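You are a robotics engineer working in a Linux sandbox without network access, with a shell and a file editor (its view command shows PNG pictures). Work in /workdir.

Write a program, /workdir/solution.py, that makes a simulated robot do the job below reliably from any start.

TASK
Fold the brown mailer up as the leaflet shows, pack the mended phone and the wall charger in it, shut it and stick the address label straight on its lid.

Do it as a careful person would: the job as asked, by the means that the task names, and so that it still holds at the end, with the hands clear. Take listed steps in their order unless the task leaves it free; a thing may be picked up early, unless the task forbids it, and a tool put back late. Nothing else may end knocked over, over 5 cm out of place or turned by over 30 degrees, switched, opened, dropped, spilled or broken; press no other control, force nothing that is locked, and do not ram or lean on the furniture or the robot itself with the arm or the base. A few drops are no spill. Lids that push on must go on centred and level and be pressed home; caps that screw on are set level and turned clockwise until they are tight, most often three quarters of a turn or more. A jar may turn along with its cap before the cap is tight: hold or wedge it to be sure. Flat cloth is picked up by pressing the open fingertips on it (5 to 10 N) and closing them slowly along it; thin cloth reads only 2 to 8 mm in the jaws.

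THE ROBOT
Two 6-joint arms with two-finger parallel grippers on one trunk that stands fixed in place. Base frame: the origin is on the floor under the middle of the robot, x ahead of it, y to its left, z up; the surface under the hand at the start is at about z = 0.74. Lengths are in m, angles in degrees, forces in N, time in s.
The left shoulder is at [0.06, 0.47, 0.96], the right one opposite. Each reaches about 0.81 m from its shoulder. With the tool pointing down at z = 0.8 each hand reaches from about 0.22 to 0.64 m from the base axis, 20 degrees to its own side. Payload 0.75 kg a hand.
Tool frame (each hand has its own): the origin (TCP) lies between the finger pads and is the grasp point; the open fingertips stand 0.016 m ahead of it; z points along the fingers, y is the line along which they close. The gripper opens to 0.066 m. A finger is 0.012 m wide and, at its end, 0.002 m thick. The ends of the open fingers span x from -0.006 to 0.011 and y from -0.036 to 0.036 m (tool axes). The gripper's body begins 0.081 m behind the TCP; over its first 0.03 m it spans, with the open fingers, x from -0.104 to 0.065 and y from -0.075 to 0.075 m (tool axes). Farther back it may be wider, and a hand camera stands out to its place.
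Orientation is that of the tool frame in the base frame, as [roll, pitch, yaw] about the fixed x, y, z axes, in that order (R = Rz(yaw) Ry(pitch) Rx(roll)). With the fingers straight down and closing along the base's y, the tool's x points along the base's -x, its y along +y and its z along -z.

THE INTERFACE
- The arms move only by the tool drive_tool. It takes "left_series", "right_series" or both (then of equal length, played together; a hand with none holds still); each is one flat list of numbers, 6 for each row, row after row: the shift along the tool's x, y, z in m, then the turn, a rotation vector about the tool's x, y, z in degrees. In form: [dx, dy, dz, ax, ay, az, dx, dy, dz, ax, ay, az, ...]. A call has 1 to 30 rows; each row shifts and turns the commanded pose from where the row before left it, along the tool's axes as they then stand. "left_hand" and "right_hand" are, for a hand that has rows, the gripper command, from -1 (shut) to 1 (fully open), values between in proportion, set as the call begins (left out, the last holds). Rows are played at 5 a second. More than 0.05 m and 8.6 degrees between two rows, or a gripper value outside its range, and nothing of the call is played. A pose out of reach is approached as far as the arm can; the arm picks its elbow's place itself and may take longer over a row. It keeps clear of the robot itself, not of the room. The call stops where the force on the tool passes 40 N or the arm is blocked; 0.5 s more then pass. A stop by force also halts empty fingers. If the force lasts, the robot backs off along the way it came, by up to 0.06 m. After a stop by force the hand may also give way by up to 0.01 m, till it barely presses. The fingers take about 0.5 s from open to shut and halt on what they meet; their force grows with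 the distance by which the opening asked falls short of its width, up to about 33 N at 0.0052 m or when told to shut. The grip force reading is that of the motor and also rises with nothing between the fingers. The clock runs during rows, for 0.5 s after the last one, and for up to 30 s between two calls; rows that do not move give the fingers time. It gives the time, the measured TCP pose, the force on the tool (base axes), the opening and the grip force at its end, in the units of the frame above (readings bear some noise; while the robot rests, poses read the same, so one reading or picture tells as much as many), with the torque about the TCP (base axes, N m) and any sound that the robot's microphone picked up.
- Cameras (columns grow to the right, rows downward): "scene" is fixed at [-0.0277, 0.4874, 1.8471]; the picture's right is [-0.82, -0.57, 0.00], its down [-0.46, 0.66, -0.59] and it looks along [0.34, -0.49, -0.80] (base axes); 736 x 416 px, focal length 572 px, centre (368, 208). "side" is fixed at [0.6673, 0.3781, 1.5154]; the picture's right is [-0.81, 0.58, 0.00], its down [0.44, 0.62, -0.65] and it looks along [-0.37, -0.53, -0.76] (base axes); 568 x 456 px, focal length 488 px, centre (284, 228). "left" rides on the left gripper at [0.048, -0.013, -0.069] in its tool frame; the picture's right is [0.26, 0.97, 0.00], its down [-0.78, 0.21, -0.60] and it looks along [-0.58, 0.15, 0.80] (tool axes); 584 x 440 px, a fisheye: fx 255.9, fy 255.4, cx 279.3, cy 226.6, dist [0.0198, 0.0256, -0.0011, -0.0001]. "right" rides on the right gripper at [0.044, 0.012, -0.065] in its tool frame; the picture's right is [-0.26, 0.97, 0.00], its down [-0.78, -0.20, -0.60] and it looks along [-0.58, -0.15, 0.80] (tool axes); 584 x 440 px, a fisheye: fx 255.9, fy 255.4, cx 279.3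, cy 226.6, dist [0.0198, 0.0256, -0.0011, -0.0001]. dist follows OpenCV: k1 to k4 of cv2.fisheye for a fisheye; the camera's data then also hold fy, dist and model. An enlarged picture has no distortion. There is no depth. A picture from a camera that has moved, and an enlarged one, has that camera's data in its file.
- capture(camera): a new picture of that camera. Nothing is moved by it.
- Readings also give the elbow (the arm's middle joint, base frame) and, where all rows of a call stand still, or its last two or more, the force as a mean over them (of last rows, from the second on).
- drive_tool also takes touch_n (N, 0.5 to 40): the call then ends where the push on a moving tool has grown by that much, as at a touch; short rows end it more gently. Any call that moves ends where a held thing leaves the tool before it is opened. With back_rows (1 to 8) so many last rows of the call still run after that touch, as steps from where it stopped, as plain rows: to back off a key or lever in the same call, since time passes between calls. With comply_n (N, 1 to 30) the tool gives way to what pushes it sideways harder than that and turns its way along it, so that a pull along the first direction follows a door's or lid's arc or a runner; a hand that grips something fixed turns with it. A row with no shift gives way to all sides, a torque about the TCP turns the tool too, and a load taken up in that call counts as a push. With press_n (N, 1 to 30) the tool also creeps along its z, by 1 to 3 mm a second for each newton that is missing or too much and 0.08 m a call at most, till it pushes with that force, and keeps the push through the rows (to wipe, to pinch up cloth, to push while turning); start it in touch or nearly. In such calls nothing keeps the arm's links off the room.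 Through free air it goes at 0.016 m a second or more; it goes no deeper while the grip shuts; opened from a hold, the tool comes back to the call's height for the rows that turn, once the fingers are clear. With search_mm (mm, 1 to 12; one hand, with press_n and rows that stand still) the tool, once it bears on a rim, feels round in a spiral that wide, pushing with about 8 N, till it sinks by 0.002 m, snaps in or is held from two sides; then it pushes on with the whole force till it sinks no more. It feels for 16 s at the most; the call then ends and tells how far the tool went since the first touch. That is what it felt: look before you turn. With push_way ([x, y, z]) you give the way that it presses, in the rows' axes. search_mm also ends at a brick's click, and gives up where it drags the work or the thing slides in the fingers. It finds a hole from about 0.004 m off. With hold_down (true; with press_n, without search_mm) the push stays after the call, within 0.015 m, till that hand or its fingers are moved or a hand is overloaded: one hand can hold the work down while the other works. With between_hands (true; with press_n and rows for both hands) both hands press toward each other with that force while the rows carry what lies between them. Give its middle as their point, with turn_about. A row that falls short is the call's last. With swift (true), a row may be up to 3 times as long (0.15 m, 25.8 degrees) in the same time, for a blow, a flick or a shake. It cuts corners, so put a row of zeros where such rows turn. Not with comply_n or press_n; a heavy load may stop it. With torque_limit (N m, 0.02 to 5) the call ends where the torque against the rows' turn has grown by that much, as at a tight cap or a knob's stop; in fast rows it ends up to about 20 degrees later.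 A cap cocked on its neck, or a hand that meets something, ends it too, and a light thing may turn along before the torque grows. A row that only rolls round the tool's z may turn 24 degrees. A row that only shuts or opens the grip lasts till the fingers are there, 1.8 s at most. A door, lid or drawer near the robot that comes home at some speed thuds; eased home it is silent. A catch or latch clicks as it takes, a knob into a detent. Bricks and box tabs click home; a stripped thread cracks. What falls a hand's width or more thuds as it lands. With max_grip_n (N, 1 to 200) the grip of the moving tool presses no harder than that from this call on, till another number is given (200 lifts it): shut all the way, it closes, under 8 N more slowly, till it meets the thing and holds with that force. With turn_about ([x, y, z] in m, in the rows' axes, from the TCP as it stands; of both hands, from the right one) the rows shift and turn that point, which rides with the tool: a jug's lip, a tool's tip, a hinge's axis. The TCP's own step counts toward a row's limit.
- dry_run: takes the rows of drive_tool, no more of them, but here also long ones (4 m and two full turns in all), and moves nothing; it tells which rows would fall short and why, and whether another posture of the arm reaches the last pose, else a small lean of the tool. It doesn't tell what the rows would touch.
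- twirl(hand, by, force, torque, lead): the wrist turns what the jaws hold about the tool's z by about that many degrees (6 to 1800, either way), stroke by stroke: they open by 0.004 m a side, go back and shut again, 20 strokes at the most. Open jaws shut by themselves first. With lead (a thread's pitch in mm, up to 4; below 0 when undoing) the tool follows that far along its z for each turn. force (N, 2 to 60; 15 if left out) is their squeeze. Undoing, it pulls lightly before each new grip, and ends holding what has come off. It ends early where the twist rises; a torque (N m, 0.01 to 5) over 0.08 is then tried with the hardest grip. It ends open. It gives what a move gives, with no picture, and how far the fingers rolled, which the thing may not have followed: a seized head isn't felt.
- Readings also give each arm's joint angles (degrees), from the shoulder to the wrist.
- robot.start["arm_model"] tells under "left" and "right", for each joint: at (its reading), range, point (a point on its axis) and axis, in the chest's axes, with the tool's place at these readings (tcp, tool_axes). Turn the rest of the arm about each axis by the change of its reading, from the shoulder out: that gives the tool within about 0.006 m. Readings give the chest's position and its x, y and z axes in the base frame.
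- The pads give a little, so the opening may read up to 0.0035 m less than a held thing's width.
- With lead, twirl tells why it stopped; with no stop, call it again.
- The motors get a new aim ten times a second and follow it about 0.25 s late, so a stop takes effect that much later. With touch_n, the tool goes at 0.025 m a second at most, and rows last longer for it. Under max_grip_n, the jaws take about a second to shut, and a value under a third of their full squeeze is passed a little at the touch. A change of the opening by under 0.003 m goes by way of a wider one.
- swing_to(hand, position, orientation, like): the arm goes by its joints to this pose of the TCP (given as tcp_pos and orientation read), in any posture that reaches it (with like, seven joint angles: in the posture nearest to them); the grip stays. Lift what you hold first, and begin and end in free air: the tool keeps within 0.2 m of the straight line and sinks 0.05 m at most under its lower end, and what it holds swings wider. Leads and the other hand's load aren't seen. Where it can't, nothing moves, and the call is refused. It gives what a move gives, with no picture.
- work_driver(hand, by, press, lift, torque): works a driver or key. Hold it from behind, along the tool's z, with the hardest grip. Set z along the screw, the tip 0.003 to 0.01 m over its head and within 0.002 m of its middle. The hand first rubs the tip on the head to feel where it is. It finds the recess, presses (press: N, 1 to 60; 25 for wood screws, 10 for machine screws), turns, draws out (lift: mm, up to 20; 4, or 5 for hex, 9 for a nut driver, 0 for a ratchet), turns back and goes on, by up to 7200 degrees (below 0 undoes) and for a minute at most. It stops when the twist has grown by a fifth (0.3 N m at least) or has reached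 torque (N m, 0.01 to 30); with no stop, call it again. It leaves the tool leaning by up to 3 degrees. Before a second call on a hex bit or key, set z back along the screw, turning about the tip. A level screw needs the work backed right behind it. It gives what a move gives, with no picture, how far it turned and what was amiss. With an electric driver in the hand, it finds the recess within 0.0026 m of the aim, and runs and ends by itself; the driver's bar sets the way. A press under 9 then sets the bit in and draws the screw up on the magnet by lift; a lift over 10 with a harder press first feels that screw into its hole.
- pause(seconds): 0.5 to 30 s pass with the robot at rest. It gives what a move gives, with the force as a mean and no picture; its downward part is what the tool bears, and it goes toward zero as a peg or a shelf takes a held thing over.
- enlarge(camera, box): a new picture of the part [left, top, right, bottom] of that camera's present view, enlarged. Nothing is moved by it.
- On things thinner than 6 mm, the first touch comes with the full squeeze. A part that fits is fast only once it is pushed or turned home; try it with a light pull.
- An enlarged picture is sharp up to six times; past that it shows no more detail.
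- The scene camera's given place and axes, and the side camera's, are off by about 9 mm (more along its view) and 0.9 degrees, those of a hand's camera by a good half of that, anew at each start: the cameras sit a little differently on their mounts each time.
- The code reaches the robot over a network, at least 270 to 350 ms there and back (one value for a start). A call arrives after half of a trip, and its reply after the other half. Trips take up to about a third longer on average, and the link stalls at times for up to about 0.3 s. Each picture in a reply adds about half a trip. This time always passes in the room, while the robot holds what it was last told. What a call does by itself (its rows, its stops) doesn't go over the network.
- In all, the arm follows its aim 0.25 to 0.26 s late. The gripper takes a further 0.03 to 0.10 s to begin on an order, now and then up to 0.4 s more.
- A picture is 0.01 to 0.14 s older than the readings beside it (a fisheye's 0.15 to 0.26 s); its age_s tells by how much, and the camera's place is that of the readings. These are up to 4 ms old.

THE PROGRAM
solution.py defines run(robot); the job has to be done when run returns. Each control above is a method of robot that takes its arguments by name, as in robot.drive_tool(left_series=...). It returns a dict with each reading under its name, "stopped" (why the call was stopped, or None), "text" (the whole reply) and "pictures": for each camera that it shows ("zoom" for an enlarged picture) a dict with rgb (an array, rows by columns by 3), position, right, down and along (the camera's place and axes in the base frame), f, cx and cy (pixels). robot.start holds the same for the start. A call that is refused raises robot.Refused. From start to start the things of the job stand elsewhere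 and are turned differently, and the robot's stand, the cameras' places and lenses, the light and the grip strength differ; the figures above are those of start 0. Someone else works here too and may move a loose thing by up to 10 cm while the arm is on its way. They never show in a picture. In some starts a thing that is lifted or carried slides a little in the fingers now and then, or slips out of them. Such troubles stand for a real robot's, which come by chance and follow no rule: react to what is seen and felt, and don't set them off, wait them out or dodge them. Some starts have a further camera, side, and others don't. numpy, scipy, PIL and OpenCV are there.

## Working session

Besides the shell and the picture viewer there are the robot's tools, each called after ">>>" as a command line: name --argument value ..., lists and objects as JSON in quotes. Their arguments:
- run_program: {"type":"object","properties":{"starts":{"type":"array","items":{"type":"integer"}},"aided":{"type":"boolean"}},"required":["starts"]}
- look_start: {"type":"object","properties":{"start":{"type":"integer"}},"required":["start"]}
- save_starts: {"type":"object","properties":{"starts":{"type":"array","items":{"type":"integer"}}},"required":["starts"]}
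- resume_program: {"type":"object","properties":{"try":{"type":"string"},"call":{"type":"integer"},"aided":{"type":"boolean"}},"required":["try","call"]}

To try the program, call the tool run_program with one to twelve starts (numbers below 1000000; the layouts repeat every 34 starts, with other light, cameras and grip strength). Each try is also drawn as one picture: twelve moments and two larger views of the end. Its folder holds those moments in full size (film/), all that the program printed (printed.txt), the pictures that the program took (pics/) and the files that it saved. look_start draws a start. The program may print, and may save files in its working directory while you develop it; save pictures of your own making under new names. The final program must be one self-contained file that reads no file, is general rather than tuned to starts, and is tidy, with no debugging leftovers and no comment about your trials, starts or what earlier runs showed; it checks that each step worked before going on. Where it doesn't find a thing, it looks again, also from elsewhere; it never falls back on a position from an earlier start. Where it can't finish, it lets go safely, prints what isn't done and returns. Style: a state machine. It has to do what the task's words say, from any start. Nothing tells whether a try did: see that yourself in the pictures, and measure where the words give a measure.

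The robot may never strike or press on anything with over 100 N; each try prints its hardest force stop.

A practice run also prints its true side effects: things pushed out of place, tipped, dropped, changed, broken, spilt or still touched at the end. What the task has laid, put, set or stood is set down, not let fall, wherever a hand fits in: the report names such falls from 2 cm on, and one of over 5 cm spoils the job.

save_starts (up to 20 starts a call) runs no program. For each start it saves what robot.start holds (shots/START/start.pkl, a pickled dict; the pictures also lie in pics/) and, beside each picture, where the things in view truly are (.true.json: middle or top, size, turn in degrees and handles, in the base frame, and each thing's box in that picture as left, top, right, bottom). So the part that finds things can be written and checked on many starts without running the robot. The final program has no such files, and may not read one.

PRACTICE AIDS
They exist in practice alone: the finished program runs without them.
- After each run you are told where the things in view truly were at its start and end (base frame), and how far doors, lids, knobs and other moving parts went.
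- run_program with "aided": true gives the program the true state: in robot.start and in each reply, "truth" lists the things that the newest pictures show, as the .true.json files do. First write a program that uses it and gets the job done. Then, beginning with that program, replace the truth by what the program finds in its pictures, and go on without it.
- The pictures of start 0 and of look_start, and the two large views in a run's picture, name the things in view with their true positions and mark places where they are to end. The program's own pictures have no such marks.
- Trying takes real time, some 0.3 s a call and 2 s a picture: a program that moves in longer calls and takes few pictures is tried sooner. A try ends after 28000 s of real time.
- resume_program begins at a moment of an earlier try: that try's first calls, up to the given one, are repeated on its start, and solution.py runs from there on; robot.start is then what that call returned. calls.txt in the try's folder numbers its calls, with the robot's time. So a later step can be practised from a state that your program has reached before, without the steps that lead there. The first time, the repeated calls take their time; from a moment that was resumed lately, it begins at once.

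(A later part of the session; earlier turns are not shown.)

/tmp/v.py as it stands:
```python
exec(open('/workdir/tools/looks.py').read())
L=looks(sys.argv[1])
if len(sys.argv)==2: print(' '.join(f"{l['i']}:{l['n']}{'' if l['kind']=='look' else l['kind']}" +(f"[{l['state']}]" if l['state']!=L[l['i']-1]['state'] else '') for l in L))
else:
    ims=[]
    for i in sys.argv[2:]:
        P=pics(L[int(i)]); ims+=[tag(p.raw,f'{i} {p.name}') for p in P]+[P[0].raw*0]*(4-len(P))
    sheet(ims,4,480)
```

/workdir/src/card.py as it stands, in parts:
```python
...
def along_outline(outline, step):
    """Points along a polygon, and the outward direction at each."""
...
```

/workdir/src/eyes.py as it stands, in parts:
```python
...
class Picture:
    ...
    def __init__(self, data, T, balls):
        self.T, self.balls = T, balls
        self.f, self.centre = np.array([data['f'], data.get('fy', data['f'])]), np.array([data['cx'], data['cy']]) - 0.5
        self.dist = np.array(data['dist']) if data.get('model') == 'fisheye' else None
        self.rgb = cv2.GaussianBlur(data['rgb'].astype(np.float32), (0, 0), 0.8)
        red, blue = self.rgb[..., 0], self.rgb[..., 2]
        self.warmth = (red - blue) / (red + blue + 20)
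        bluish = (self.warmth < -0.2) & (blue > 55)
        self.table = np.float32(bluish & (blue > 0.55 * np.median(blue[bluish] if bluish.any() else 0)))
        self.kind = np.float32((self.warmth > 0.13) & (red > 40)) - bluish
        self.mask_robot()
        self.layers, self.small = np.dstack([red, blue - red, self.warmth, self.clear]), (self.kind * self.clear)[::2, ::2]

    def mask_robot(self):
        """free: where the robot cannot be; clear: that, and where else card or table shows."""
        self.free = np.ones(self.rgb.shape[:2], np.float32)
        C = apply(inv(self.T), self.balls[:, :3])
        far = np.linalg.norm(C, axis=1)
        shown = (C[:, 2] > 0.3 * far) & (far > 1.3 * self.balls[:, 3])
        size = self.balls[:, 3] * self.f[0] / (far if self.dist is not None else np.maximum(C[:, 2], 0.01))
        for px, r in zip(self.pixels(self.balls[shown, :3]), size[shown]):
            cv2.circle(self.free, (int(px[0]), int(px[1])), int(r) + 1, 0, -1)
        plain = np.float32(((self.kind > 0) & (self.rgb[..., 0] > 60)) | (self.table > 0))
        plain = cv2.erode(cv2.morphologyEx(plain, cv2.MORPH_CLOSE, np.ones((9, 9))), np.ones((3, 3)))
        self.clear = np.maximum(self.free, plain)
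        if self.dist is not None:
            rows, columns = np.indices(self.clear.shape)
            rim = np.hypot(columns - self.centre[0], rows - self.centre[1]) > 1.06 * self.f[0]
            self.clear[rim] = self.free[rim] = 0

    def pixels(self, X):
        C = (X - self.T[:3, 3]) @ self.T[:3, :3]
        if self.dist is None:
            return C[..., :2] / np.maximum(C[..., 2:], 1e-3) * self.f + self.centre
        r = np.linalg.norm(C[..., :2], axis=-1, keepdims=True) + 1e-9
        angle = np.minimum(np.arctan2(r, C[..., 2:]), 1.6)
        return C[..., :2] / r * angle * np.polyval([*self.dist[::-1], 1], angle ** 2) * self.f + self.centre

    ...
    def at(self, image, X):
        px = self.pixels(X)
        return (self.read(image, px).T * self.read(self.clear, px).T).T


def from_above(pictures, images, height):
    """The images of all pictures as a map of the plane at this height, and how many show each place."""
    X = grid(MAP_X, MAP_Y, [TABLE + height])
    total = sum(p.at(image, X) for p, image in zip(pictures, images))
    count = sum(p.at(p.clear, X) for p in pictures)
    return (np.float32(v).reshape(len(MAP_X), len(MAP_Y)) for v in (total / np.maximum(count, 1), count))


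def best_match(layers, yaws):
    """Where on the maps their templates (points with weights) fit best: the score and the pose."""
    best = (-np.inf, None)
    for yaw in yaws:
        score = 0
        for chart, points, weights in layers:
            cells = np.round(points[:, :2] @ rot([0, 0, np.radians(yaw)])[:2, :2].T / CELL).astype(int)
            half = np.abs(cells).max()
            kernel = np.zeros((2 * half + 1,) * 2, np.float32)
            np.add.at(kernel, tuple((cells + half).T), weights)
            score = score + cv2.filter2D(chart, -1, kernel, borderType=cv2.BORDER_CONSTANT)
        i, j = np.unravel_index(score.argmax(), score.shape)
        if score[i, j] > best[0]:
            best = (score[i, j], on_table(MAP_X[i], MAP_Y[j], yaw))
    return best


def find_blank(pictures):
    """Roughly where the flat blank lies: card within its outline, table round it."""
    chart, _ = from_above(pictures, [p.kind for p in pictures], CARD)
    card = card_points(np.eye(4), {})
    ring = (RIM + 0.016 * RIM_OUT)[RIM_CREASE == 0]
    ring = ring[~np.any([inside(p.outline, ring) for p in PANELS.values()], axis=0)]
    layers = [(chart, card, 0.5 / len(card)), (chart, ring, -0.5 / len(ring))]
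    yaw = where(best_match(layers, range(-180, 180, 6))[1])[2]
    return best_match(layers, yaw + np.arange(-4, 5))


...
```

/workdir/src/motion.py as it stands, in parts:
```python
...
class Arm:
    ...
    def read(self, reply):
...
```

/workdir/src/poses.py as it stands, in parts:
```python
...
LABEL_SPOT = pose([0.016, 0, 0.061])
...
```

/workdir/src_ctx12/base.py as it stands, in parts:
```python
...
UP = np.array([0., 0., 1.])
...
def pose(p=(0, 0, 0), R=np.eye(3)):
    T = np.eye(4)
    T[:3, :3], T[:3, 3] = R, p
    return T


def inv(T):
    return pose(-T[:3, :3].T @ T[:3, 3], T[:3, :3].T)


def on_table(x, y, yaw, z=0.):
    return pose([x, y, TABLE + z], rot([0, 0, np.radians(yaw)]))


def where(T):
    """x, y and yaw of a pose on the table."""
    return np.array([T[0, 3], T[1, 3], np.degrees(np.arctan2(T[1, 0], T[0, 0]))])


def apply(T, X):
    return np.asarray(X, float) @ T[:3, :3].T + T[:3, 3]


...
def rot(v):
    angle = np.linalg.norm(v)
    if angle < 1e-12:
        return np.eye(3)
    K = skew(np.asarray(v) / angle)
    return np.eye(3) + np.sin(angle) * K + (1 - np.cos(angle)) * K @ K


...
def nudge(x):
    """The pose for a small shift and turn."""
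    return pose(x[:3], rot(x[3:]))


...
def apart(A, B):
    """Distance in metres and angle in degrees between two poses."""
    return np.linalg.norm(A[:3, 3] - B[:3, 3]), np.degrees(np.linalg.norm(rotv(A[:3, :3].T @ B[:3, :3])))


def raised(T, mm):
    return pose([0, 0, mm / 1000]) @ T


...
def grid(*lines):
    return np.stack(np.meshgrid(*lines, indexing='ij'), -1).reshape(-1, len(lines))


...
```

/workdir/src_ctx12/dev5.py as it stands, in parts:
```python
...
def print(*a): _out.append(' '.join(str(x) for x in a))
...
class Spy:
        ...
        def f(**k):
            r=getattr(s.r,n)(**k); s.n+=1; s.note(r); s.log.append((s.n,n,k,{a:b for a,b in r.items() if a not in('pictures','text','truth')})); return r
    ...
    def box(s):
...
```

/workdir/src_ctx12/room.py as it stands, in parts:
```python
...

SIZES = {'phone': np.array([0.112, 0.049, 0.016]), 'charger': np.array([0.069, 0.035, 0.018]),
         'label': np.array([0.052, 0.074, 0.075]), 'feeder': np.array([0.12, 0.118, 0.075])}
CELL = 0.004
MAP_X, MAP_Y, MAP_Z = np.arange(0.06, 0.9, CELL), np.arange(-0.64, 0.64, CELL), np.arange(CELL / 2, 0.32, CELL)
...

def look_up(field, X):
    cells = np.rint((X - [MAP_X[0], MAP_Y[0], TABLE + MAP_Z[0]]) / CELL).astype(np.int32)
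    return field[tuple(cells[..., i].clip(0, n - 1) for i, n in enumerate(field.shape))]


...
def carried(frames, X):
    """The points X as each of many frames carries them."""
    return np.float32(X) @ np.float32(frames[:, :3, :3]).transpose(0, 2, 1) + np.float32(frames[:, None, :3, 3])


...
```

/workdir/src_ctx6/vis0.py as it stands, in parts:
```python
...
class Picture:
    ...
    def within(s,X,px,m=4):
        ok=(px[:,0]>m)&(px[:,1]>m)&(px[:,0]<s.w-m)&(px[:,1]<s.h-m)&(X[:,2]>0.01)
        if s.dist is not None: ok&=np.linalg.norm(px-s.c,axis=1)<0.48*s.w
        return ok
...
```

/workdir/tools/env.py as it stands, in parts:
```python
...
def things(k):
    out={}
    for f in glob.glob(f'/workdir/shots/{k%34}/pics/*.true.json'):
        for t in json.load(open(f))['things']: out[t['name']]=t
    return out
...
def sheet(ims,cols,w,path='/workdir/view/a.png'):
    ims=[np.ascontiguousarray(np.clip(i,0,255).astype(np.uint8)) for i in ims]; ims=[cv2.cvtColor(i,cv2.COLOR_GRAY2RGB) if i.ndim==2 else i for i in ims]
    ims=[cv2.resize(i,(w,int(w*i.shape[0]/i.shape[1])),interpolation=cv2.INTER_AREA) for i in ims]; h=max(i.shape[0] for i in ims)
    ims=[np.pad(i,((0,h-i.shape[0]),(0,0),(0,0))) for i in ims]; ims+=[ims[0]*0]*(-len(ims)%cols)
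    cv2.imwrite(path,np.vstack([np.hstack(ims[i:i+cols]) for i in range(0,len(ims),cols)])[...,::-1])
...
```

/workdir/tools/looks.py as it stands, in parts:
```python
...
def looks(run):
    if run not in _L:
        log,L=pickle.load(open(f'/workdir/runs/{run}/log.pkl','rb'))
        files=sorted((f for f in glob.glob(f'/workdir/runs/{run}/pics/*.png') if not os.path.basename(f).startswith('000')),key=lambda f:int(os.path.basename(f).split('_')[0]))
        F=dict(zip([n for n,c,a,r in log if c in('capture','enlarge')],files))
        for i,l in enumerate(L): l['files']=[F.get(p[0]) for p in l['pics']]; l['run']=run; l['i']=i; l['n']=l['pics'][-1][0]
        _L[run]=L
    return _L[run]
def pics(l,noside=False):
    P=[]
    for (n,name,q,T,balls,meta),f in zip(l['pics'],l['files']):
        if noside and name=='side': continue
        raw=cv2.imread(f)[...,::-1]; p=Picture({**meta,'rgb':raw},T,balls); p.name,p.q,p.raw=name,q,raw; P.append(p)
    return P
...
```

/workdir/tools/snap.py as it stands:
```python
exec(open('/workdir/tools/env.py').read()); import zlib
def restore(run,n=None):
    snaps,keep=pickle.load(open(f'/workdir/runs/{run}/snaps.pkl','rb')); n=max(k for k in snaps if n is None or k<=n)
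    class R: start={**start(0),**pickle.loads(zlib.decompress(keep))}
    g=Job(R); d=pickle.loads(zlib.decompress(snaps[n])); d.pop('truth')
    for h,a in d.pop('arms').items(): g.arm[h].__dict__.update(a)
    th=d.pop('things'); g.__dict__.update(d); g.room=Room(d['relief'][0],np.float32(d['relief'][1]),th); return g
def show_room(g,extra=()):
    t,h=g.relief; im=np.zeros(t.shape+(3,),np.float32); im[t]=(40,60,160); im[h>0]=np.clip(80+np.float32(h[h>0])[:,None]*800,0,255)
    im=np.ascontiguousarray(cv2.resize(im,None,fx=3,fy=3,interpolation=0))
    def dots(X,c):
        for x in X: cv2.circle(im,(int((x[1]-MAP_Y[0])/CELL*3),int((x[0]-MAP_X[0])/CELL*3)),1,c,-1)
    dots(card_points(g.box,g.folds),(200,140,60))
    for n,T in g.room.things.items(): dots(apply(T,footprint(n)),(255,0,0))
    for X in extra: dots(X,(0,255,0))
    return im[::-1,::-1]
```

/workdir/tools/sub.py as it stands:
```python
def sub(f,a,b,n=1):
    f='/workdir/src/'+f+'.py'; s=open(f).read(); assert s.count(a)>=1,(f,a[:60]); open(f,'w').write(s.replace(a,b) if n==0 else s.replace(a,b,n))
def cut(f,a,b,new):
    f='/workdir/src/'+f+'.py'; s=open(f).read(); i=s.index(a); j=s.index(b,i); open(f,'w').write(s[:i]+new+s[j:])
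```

View /workdir/view/a.png

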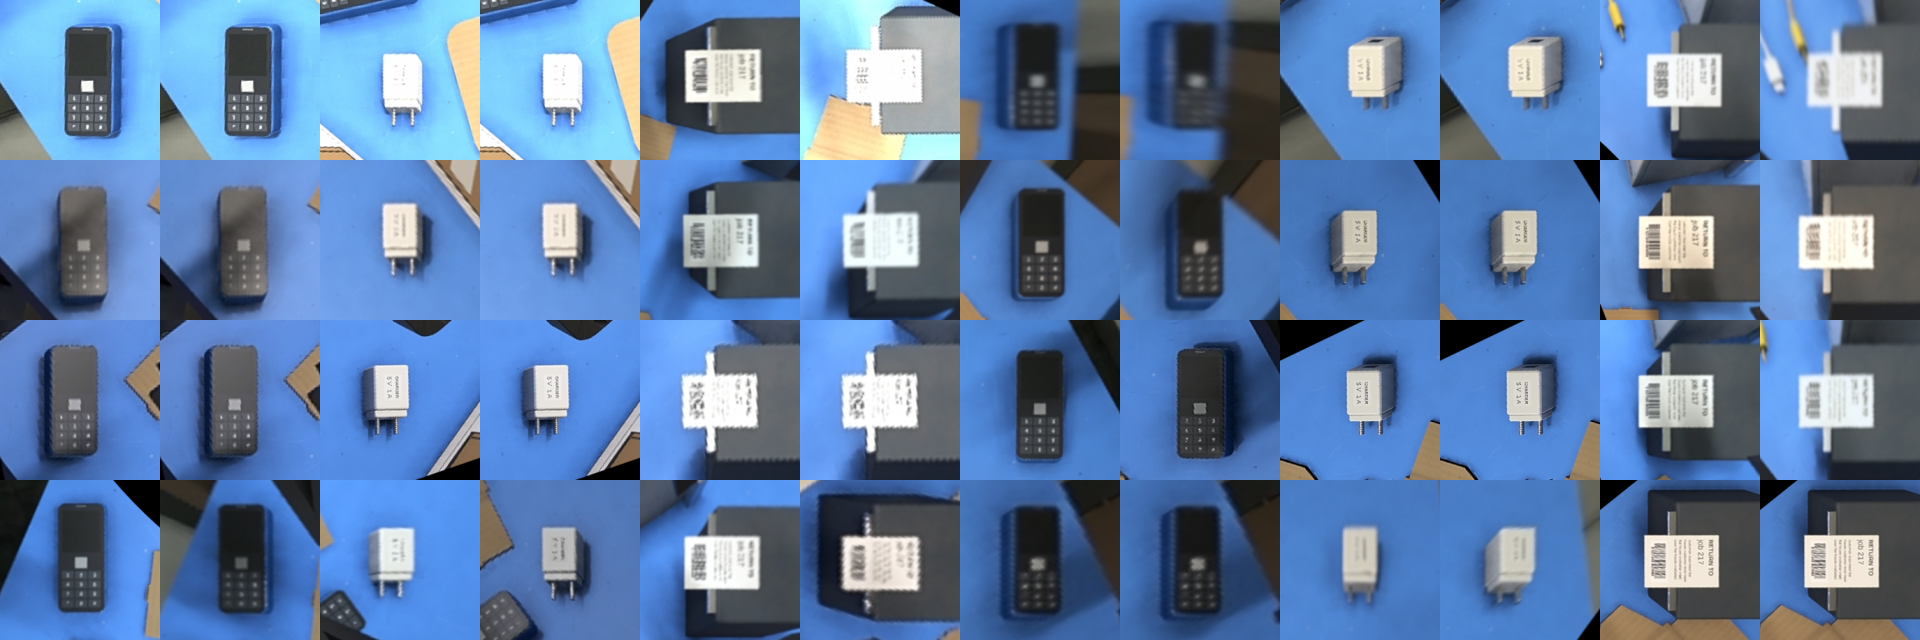

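```bash
cd /workdir; for r in 0 12 20 3; do python3 /tmp/v.py 083_start$r | tr ' ' '\n' | grep -E 'find|packed|inhand|stuck' | tr '\n' ' '; echo; done; cat > /tmp/v2.py <<'E'
exec(open('/workdir/tools/looks.py').read())
ims=[]
for a in sys.argv[2:]:
    run,i,*names=a.split(':'); l=looks(run if '_' in run else '083_start'+run)[int(i)]
    ims+=[tag(p.raw,f'{run}:{i} {l["kind"]} {p.name}') for p in pics(l) if not names or p.name[:2] in names]
sheet(ims,int(sys.argv[1]),1800//int(sys.argv[1]))
E
```

```text
84:774find 86:787find 88:809packed 90:816find 91:822find 93:846packed 98:896find 102:920find 104:942inhand 107:994stuck 
81:703find 83:713find 85:735packed 87:743find 88:747find 90:769packed 95:810find 99:833find 101:851inhand 104:897stuck 
76:661find 78:672find 80:692packed 82:699find 83:704find 85:725packed 90:767find 94:788find 96:812inhand 99:856stuck 
3:66find 4:71find 95:851find 97:864find 99:887packed 101:895find 106:930find 108:950packed 117:1022find 122:1047find 126:1070find 130:1104find 
```

```bash
cd /workdir; python3 /tmp/v2.py 4 0:86:ri 0:91:ri 0:88:ri 0:93:ri 0:102:le 12:99:le 20:94:le 12:90:ri 0:104 12:101:le:ri 20:96:le:ri 0:107:le:ri 20:99:le:ri
```

```text
(no output)
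```

View /workdir/view/a.png

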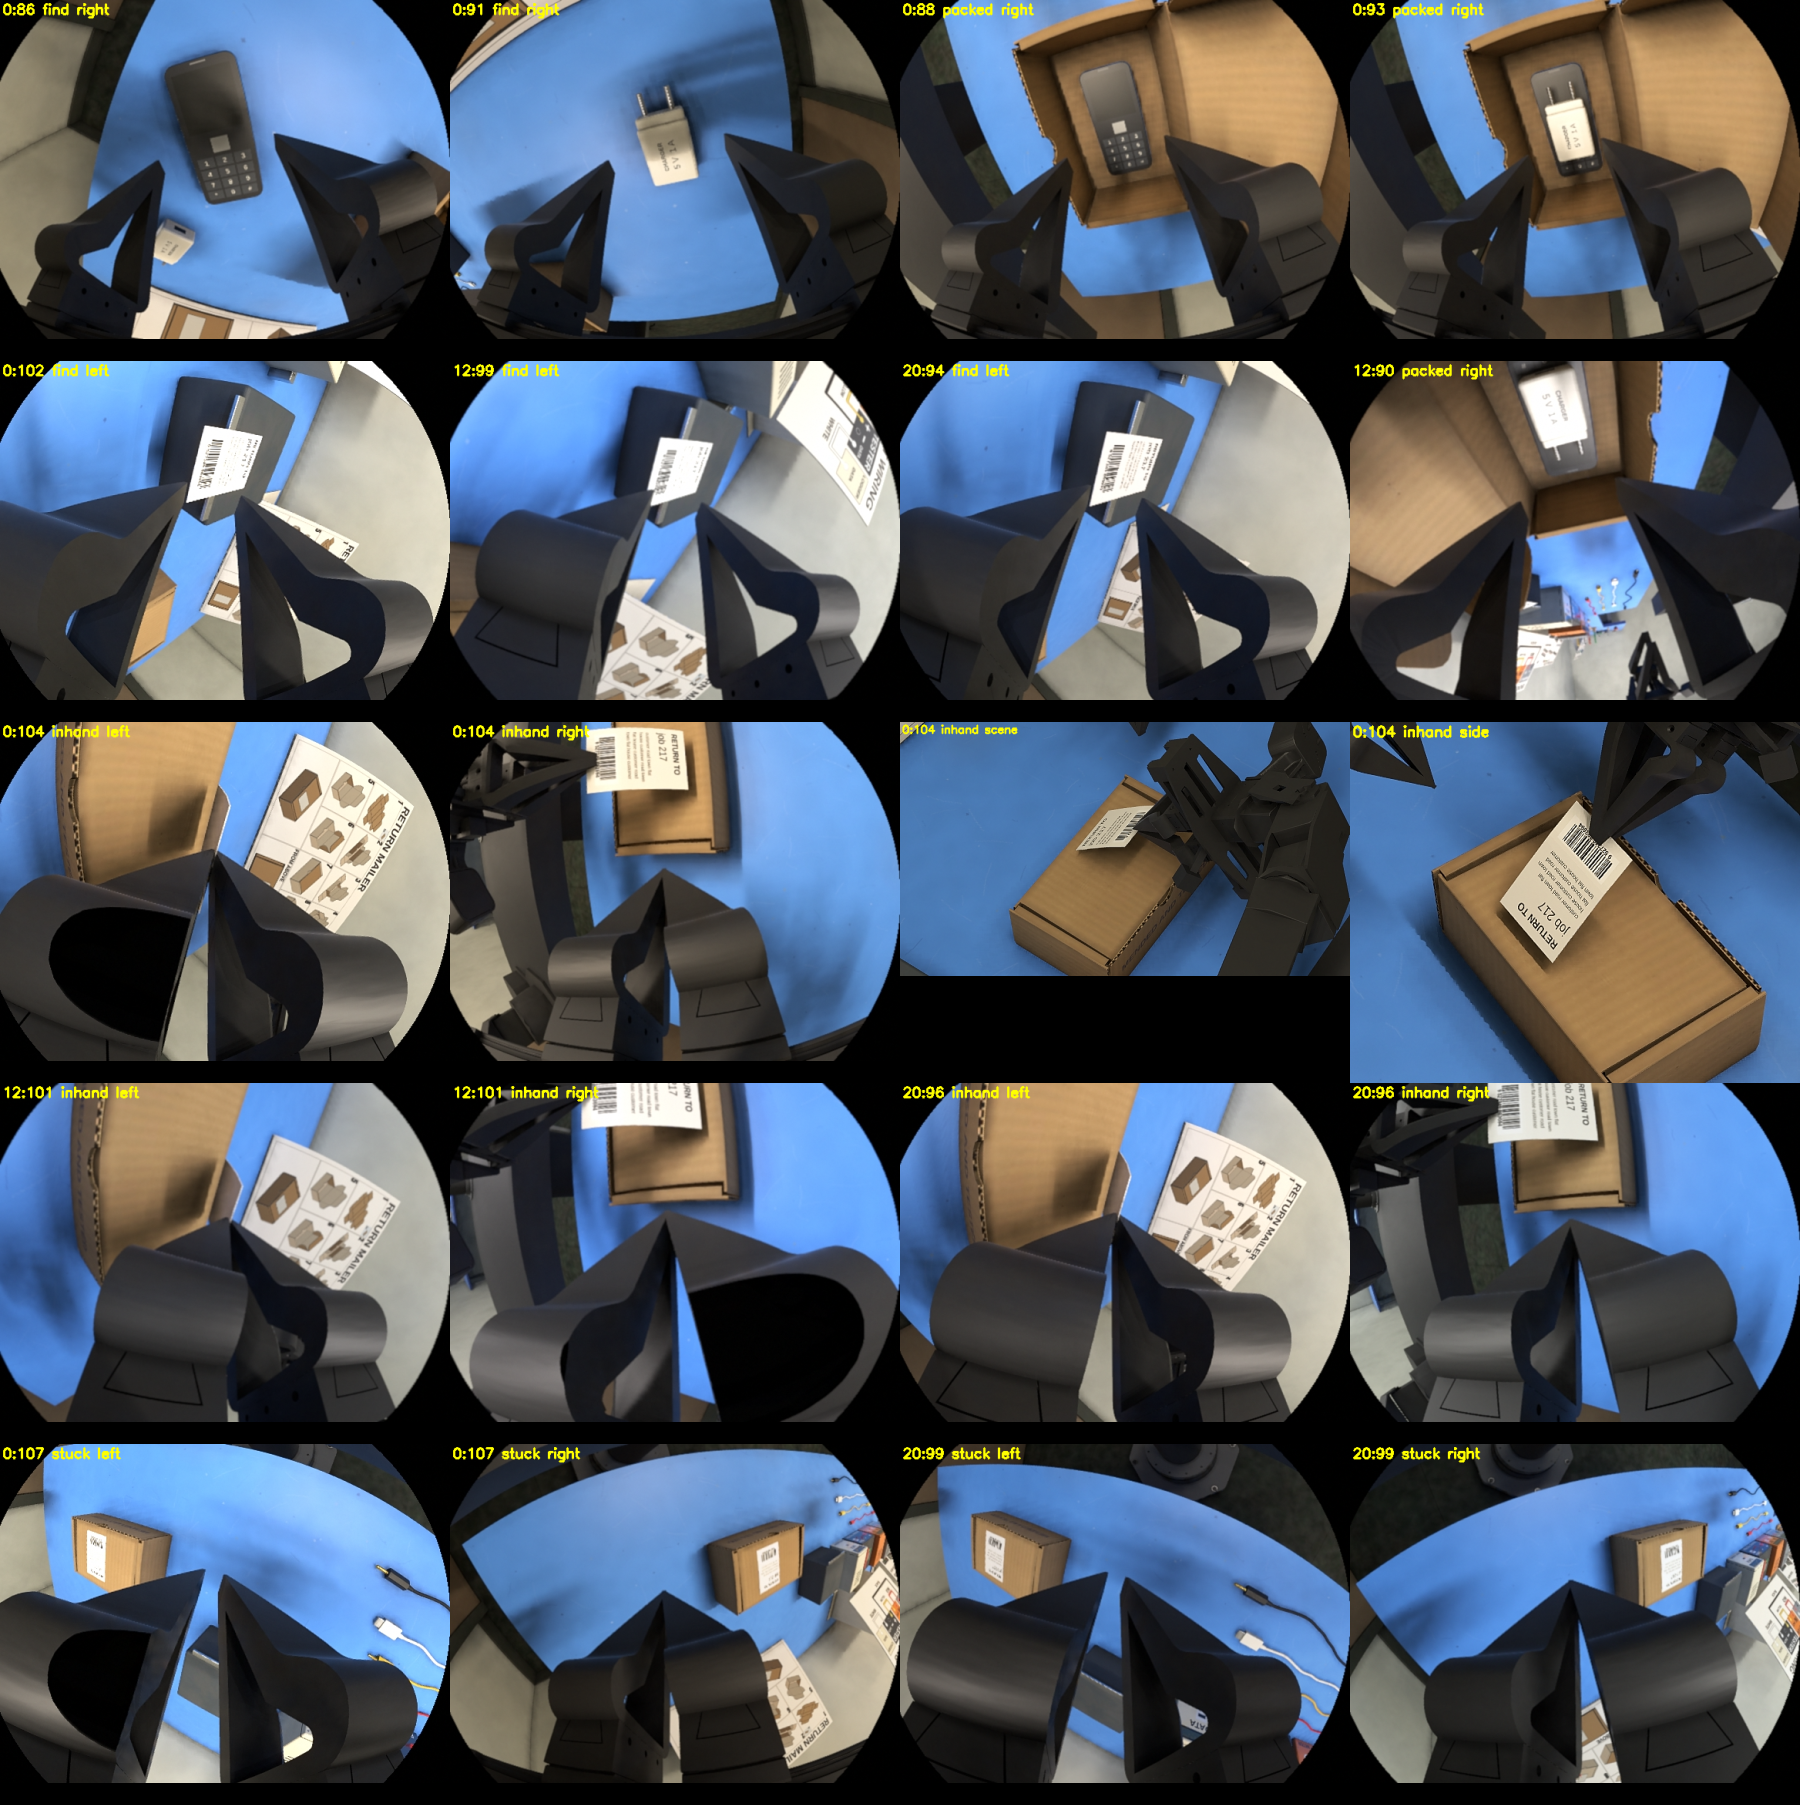

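```bash
cd /workdir; cat > /tmp/t3.py <<'E'
exec(open('/workdir/tools/looks.py').read())
for d in sorted(glob.glob('/workdir/runs/08[1-3]*')):
    run=os.path.basename(d); last={}; out=[]
    for l in looks(run):
        if not l['truth']: continue
        for n,t in l['truth']['things'].items():
            if not t: continue
            p=np.r_[np.array(t['centre'][:2])*1000,t['yaw']]
            if n in last and np.abs(p-last[n]).max()>8 and l['state'] not in('pack','stick_label','press_label','shut','clear_table'): out.append((l['i'],l['state'],n,np.round(p-last[n]).tolist()))
            last[n]=p
    if out: print(run,out)
E
python3 /tmp/t3.py; python3 - <<'E'
exec(open('/workdir/tools/env.py').read())
t=things(0)
for n in ('label feeder','address label','wall charger','mended phone'): print({k:v for k,v in t[n].items() if k!='box'})
E
```

```text
081_start1 [(14, 'stand_front', 'phone', [93.0, -23.0, -117.0]), (30, 'stand_back', 'charger', [10.0, 6.0, -7.0])]
081_start12 [(43, 'fold_ears', 'phone', [271.0, -20.0, 186.0])]
082_start3 [(45, 'fold_ears', 'phone', [226.0, 114.0, 267.0])]
082_start9 [(5, 'crease_front', 'phone', [232.0, 12.0, -40.0]), (8, 'crease_front', 'charger', [-209.0, -87.0, -128.0])]
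083_start25 [(4, 'crease_front', 'charger', [-193.0, -198.0, -164.0])]
083_start3 [(5, 'crease_front', 'phone', [308.0, 17.0, 237.0])]
083_start9 [(4, 'crease_front', 'phone', [-90.0, 5.0, 2.0]), (10, 'crease_front', 'charger', [91.0, -70.0, -248.0])]
{'name': 'label feeder', 'centre': [0.488, 0.203, 0.777], 'size': [0.12, 0.118, 0.075], 'yaw': -89.0, 'tilt': 0, 'foot_top_z': [0.74, 0.815]}
{'name': 'address label', 'centre': [0.442, 0.202, 0.815], 'size': [0.052, 0.074, 0.0], 'yaw': -89.0, 'tilt': 0, 'foot_top_z': [0.815, 0.816]}
{'name': 'wall charger', 'centre': [0.541, -0.329, 0.749], 'size': [0.069, 0.035, 0.018], 'yaw': -3.0, 'tilt': 0, 'foot_top_z': [0.74, 0.758]}
{'name': 'mended phone', 'centre': [0.405, -0.342, 0.748], 'size': [0.112, 0.049, 0.016], 'yaw': 44.0, 'tilt': 0, 'foot_top_z': [0.74, 0.756]}
```

```bash
cd /workdir; cat > src/things.py <<'E'

# ---------------------------------------------------------------- finding the phone, the charger and the label

TOPS = {'phone': (0.107, 0.045), 'charger': (0.05, 0.033), 'label': (0.052, 0.074)}
BORDERS = {name: [np.insert(v, 2, 0, 1) for v in along_outline(np.multiply(size, [(-.5, -.5), (.5, -.5), (.5, .5), (-.5, .5)]), 0.004)]
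           for name, size in TOPS.items()}
SLIDES = np.eye(6)[[0, 1, 5]] * [1, 1, 1, 1, 1, 22]     # ways to shift and turn a face, each by about as much
PLAIN = 0.3                                             # the least contrast of a thing that is there


def likeness(picture, name):
    """For each pixel, how much it looks like a thing: the phone is dull grey, the others are white."""
    if name != 'phone':
        return picture.white
    return np.clip(np.minimum((picture.warmth + 0.3) / 0.15, (0.2 - picture.warmth) / 0.07), 0, 1) * np.clip(4 * (1 - picture.white), 0, 1)


def contrast(views, name, frames, width):
    """For each frame of a thing's top face: how much more like the thing it is inside its border, and how much of that is in view."""
    X, out = BORDERS[name]
    total, count, seen = 0, 0.1, 0
    for picture, image in views:
        eye = apply(inv(frames[0]), picture.T[:3, 3])
        low = (name == 'charger') * (np.sum((eye - X) * out, 1) > 0) * (0.002 - SIZES[name][2])
        px = np.array([picture.pixels(carried(frames, X + low[:, None] * UP + w * width * out)) for w in (-1, -0.35, 0.35, 1)])
        shown = picture.read(picture.clear, px).min(0) * (eye[2] > 0.2 * np.linalg.norm(eye))
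        weight = min(1, picture.f[0] / np.linalg.norm(eye) / 1500) ** 2
        total += weight * np.mean(np.tensordot([0.5, 0.5, -0.5, -0.5], picture.read(image, px), 1) * shown, 1)
        count += weight * shown.mean(1)
        seen = np.maximum(seen, shown.mean(1))
    return total / count, seen


def fit_face(pictures, name, T, ways=SLIDES):
    """The pose near T at which a thing's top face fits the pictures best, and its contrast."""
    views, moves = [(p, likeness(p, name)) for p in pictures], grid(*[(0, -1, 1)] * len(ways)) @ ways
    for step in (0.005, 0.005, 0.003, 0.003, 0.002, 0.001, 0.001, 0.0005, 0.0005):
        frames = T @ np.array([nudge(step * move) for move in moves])
        T = frames[contrast(views, name, frames, 0.001 + 1.6 * step)[0].argmax()]
    plain, seen = contrast(views, name, T[None], 0.004)
    return T, plain[0] * min(1, 2 * seen[0])


def top_of(name, T):
    return raised(T, 1000 * SIZES[name][2])


def seek(pictures, name, allowed):
    """The pose on the table at which the pictures show a thing best, among the map's allowed cells, and its contrast."""
    height = SIZES[name][2]
    chart, count = from_above(pictures, [likeness(p, name) for p in pictures], height)
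    X, out = BORDERS[name]
    face, ring = np.vstack([X * 0.85, X * 0.45]), X + 0.009 * out
    layers = [(chart, face, 1 / len(face)), (chart - (count < 0.5) * -0.4, ring, -1 / len(ring))]
    if name == 'label':
        feeder = grid((-0.044, -0.036, 0.036, 0.044), np.arange(0, 0.08, 0.008), [0])
        layers.append((from_above(pictures, [likeness(p, 'phone') for p in pictures], height)[0], feeder, 0.4 / len(feeder)))
    places = best_matches(layers, range(-180, 180 * (name == 'label'), 10), allowed, 3)
    T, plain = max((fit_face(pictures, name, top_of(name, T)) for _, T in places), key=lambda found: found[1])
    return on_table(*where(T)), plain
E
python3 - <<'E'
exec(open('/workdir/tools/sub.py').read())
cut('eyes','def best_match(layers, yaws):','def find_blank','''def best_matches(layers, yaws, allowed=True, most=1):
    """Where on the maps their templates (points with weights) fit best: scores and poses, well apart."""
    scores = np.zeros((len(yaws), len(MAP_X), len(MAP_Y)), np.float32)
    for score, yaw in zip(scores, yaws):
        for chart, points, weights in layers:
            cells = np.round(points[:, :2] @ rot([0, 0, np.radians(yaw)])[:2, :2].T / CELL).astype(int)
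            half = np.abs(cells).max()
            kernel = np.zeros((2 * half + 1,) * 2, np.float32)
            np.add.at(kernel, tuple((cells + half).T), weights)
            score += cv2.filter2D(np.float32(chart), -1, kernel, borderType=cv2.BORDER_CONSTANT)
    best, matches = np.where(allowed, scores.max(0), -9), []
    for _ in range(most):
        i, j = np.unravel_index(best.argmax(), best.shape)
        matches.append((best[i, j], on_table(MAP_X[i], MAP_Y[j], yaws[scores[:, i, j].argmax()])))
        best[within(matches[-1][1], 0.04)] = -9
    return matches


''')
sub('eyes',"""    yaw = where(best_match(layers, range(-180, 180, 6))[1])[2]
    return best_match(layers, yaw + np.arange(-4, 5))""","""    yaw = where(best_matches(layers, range(-180, 180, 6))[0][1])[2]
    return best_matches(layers, yaw + np.arange(-4, 5))[0]""")
sub('eyes',"    return (np.float32(v).reshape(len(MAP_X), len(MAP_Y)) for v in (total / np.maximum(count, 1), count))","    return [np.float32(v).reshape(len(MAP_X), len(MAP_Y)) for v in (total / np.maximum(count, 1), count)]")
sub('eyes',"""        self.table = np.float32(bluish & (blue > 0.55 * np.median(blue[bluish] if bluish.any() else 0)))
""","""        level = np.median(blue[bluish]) if bluish.mean() > 0.01 else 180
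        self.table = np.float32(bluish & (blue > 0.55 * level))
        self.white = np.float32(np.clip((self.rgb.min(2) / level - 0.3) / 0.7, 0, 1) * np.clip(2 - np.abs(self.warmth) / 0.14, 0, 1))
""")
sub('eyes',"| (self.table > 0))","| (self.table > 0) | (self.white > 0.7))")
sub('room',"def look_up(field, X):",'''def within(T, distance):
    """The map's cells round a pose."""
    return np.hypot(MAP_X[:, None] - T[0, 3], MAP_Y - T[1, 3]) < distance


def look_up(field, X):''')
sub('room',"np.array([0.069, 0.035, 0.018])","np.array([0.086, 0.035, 0.018])")
sub('things',"(chart - (count < 0.5) * -0.4, ring","(chart + 0.4 * (count < 0.5), ring")
E
cat > /tmp/t3.py <<'E'
exec(open('/workdir/tools/looks.py').read())
np.set_printoptions(precision=1)
LONG={'phone':'mended phone','charger':'wall charger','label':'address label'}
def err(name,T,t,D):
    R=D@on_table(*t['centre'][:2],t['yaw'])@pose([-.009*(name=='charger'),0,0]); d=where(inv(R)@T)*[1e3,1e3,1]
    if name!='label': d[2]=(d[2]+90)%180-90
    return d
if __name__=='__main__':
  for k in sorted(TOURS):
    for noside in (False,True):
        g,P=cal(k); th=things(k); D=g.box@inv(on_table(*th['brown mailer']['centre'][:2],th['brown mailer']['yaw'])); P=[p for p in P if not(noside and p.name=='side')]; t0=time.time(); o=[]
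        for name in LONG:
            T,c=seek(P,name,True); o.append(f'{name} {err(name,T,th[LONG[name]],D)} {c:.2f}')
        print(k,len(P),*o,f'{time.time()-t0:.1f}s')
E
python3 /tmp/t3.py
```

```text
1 30 phone [-1.4  0.6 -0.5] 0.66 charger [-0.   0.4 -0.6] 0.58 label [ 1.2 -0.4  0.7] 0.72 21.8s
1 26 phone [-0.9  0.4 -0.5] 0.62 charger [ 0.5  0.4 -0.6] 0.56 label [ 1.2 -0.4  0.7] 0.72 10.5s
3 30 phone [ 0.2 -0.3 -0.6] 0.54 charger [-1.8 -1.6 -0.4] 0.47 label [ 2.8  1.5 -0.5] 0.70 10.6s
3 26 phone [ 0.2 -0.3 -0.6] 0.56 charger [-1.8 -1.6 -0.4] 0.46 label [ 2.8  1.5 -0.5] 0.71 9.7s
7 30 phone [-3.  -0.6  0.1] 0.68 charger [ 2.9 -1.  -0.1] 0.55 label [3.3 1.6 0.1] 0.79 8.4s
7 26 phone [-2.5 -0.7  0.1] 0.66 charger [ 3.3 -1.5  0.5] 0.47 label [3.3 1.6 0.1] 0.80 8.4s
9 30 phone [ 1.  -2.1  0.1] 0.71 charger [ 2.2 -2.3  0.2] 0.54 label [ 1.  -1.6 -0.2] 0.77 9.1s
9 26 phone [ 1.  -2.1  0.1] 0.71 charger [ 1.5 -1.7  0.2] 0.58 label [ 0.5 -2.1  0.5] 0.70 7.8s
12 30 phone [-0.6  1.3 -0.5] 0.56 charger [-0.6 -0.7 -0.3] 0.49 label [ 1.1 -1.4 -0.3] 0.56 10.1s
12 26 phone [-1.1  1.3 -0.5] 0.55 charger [-0.5 -0.9 -0.4] 0.46 label [ 1.1 -1.4 -0.3] 0.55 7.8s
13 30 phone [ 0.  -2.  -0.1] 0.69 charger [ 2.8 -0.9 -0.1] 0.48 label [ 1.2 -1.6  0.5] 0.75 8.1s
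13 26 phone [ 0.  -2.  -0.1] 0.69 charger [ 2.8 -0.9 -0.1] 0.48 label [ 0.7 -2.6  0.5] 0.69 7.0s
15 30 phone [0.9 0.9 1. ] 0.65 charger [-0.6 -1.  -0.6] 0.46 label [ 1.9  0.8 -0.1] 0.75 7.5s
15 26 phone [0.9 0.9 1. ] 0.71 charger [-0.5 -0.9 -1.9] 0.47 label [ 1.5  1.3 -0.9] 0.69 7.0s
21 30 phone [ 1.2 -1.2 -0.3] 0.63 charger [ 2.7 -1.2 -0.6] 0.44 label [ 0.7 -0.4 -0.2] 0.72 6.9s
21 26 phone [ 1.2 -1.2 -0.3] 0.63 charger [ 2.7 -1.6 -0.6] 0.43 label [ 0.7 -0.4 -0.2] 0.72 7.0s
```

```bash
cd /workdir; cat > /tmp/t4.py <<'E'
__name__='x'; exec(open('/tmp/t3.py').read())
if sys.argv[1]=='a':
  for k in sorted(TOURS):
    g,P=cal(k); th=things(k); o=[]
    for name in LONG:
        t=th[LONG[name]]; T,c=seek(P,name,~within(on_table(*t['centre'][:2],0),.06)); o.append(f'{name} {where(T)*[1e3,1e3,1]} {c:.2f}')
    print('false',k,*o)
else:
  for run in ('083_start0','083_start12','083_start20','083_start3'):
    for l in looks(run):
        if l['kind'] not in('find','packed','stuck'): continue
        P=pics(l,True); name=l.get('name','label'); t=l['truth']['things'][name]; D=l['truth']['D']
        if l['kind']=='find':
            g=l['things'][name]@pose([-.009*(name=='charger')+.004,.003,0],rot([0,0,.05])); t0=time.time(); T,c=fit_face(P,name,top_of(name,g)); t1=time.time(); T2,c2=seek(P,name,within(g,.15)); t2=time.time(); T3,c3=seek(P,name,within(g,.25)&~within(g,.06))
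            print(run,l['i'],name,l['near'],err(name,T,t,D),f'{c:.2f}',err(name,T2,t,D),f'{c2:.2f} false {c3:.2f}  {t1-t0:.2f} {t2-t1:.2f}')
        else:
            g=top_of(name,l['T']) if l['kind']=='packed' else l['box']@LABEL_SPOT; T,c=fit_face(P,name,g); print(run,l['i'],l['kind'],name,err(name,T,t,D),f'{c:.2f}')
E
export OMP_NUM_THREADS=1; python3 /tmp/t4.py a > /tmp/a.txt & python3 /tmp/t4.py b; wait; cat /tmp/a.txt
```

```text
083_start0 84 phone None [1.5 2.8 0.3] 0.83 [1.8 2.7 0.4] 0.82 false 0.47  0.14 0.85
083_start0 86 phone right [2.  1.9 1. ] 0.72 [1.6 1.9 0.9] 0.72 false 0.39  0.04 0.63
083_start0 88 packed phone [-3.4  0.6  0.3] 0.47
083_start0 90 charger None [ -9.8   1.2 -23.6] 0.01 [-48.1   1.3 -60.8] 0.03 false 0.03  0.02 0.57
083_start0 91 charger right [ 0.6  1.8 -0.3] 0.51 [ -4.8  -6.1 -80.9] 0.28 false 0.38  0.03 0.63
083_start0 93 packed charger [ 2.   0.1 -0.3] 0.57
083_start0 98 label None [ 1.   1.1 -0.9] 0.52 [ 1.2  0.8 -0.4] 0.52 false 0.22  0.03 1.50
083_start0 102 label left [ 0.9 -0.4 -0.3] 0.77 [ 1.2 -0.2 -0.4] 0.76 false 0.15  0.04 1.52
083_start0 107 stuck label [-0.4 -1.  -1. ] 0.80
083_start12 81 phone None [-2.   0.4 -0.9] 0.83 [-1.3 -0.4 -0.7] 0.83 false 0.37  0.05 0.60
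083_start12 83 phone right [-1.7  0.8 -0.9] 0.85 [-1.4  1.  -1.3] 0.86 false 0.47  0.04 0.56
083_start12 85 packed phone [-1.7  1.3 -0.6] 0.51
083_start12 87 charger None [-0.3 -2.2  0.3] 0.51 [-0.5 -2.2 -0. ] 0.52 false 0.30  0.02 0.48
083_start12 88 charger right [-0.8 -0.2 -0.3] 0.51 [-0.9 -0.1 -0. ] 0.51 false 0.44  0.03 0.58
083_start12 90 packed charger [-0.3  0.9 -0. ] 0.51
083_start12 95 label None [ 1.8 -2.1  0.3] 0.79 [ 2.  -1.8  0.2] 0.79 false 0.30  0.03 1.65
083_start12 99 label left [ 0.9 -1.6  0.3] 0.61 [ 0.4 -1.3  0.7] 0.62 false 0.08  0.02 1.28
083_start12 104 stuck label [ 1.2 -2.   1.3] 0.40
083_start20 76 phone None [-1.2 -1.1  0.3] 0.86 [-1.1 -1.1  0.5] 0.85 false 0.35  0.04 0.61
083_start20 78 phone right [-1.7  0.8  0.3] 0.78 [-1.6  0.4  0.5] 0.78 false 0.36  0.04 0.59
083_start20 80 packed phone [-0.7  0.8 -0.2] 0.45
083_start20 82 charger None [ 1.6 -0.1  0.3] 0.43 [ 1.5 -0.3  0.5] 0.43 false 0.35  0.03 0.53
083_start20 83 charger right [ 1.3 -1.7  0.3] 0.44 [ 1.  -1.8  0.5] 0.45 false 0.26  0.02 0.49
083_start20 85 packed charger [ 1.3 -1.2 -0.6] 0.50
083_start20 90 label None [ 2.7 -1.2  0.3] 0.74 [ 2.6 -1.6  0. ] 0.73 false 0.25  0.04 1.46
083_start20 94 label left [ 0.9 -0.7 -0.3] 0.63 [ 1.1 -0.9 -0.5] 0.62 false 0.16  0.03 1.43
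083_start20 99 stuck label [ 1.6 -1.6  3.8] 0.43
083_start3 3 phone None [-0.8 -1.7 -0.3] 0.61 [-1.  -1.6 -0.5] 0.60 false 0.32  0.04 0.53
083_start3 4 phone right [ 0.8 -0.8 -0.3] 0.70 [ 0.7 -0.4 -0.5] 0.69 false 0.36  0.03 0.56
083_start3 95 phone None [ 2.8  3.1 -0.3] 0.76 [ 2.7  3.5 -0.7] 0.76 false 0.36  0.04 0.62
083_start3 97 phone right [-0.   1.2  0.3] 0.73 [0.2 1.  0.6] 0.74 false 0.37  0.04 0.62
083_start3 99 packed phone [-1.4  0.3 -0.6] 0.41
083_start3 101 charger None [ 12.2 -15.7  -0.4] 0.08 [ 97.8 -69.4 -56.8] 0.12 false 0.16  0.03 0.53
083_start3 106 charger right [-0.8  0.2 -0.3] 0.57 [-0.9  0.2  0.2] 0.57 false 0.25  0.03 0.50
083_start3 108 packed charger [-1.1 -0.3  0.1] 0.60
083_start3 117 label None [ 2.5  1.7 -0.3] 0.80 [ 2.5  2.  -0.4] 0.80 false 0.44  0.04 1.50
083_start3 122 label None [ 2.5  1.7 -0.3] 0.83 [ 2.5  1.5 -0.4] 0.83 false 0.44  0.02 1.47
083_start3 126 label left [ 2.5  1.7 -0.3] 0.83 [ 2.5  2.  -0.4] 0.83 false 0.39  0.02 1.37
083_start3 130 label None [ 2.   1.5 -1.5] 0.80 [ 2.1  1.6 -1.1] 0.80 false 0.46  0.03 1.44
false 1 phone [ 73.  572.5 -93.8] 0.01 charger [ 654.6 -278.2  -39.5] 0.23 label [ 640.   621.  -178.7] 0.11
false 3 phone [649.5 612.1 179.4] 0.06 charger [646.1 -37.2 -78.7] 0.26 label [ 632.5  584.5 -180. ] 0.12
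false 7 phone [887.4 407.2 -86.9] 0.08 charger [ 679.6   37.9 -119.9] 0.20 label [493.4 426.8 -91.2] 0.11
false 9 phone [ 144.3 -245.6  -89.9] 0.46 charger [ 616.4 -335.   -89.9] 0.23 label [ 615.9  622.8 -177.5] 0.05
false 12 phone [886.9 305.1 -89.3] 0.12 charger [ 652.1 -383.2  -96.8] 0.20 label [ 682.1 -382.5  -93.1] 0.11
false 13 phone [ 879.7  596.4 -116.5] 0.03 charger [ 615.   131.  -116.2] 0.15 label [ 611.4  603.9 -179.3] 0.13
false 15 phone [864. 595. -90.] 0.12 charger [ 636.2 -169.8  -88. ] 0.23 label [447.  426.  -89.4] 0.12
false 21 phone [182.9 623.5 178.7] 0.05 charger [719.6 -69.8 -92.4] 0.21 label [ 722.5  585.  -177.5] 0.09
```

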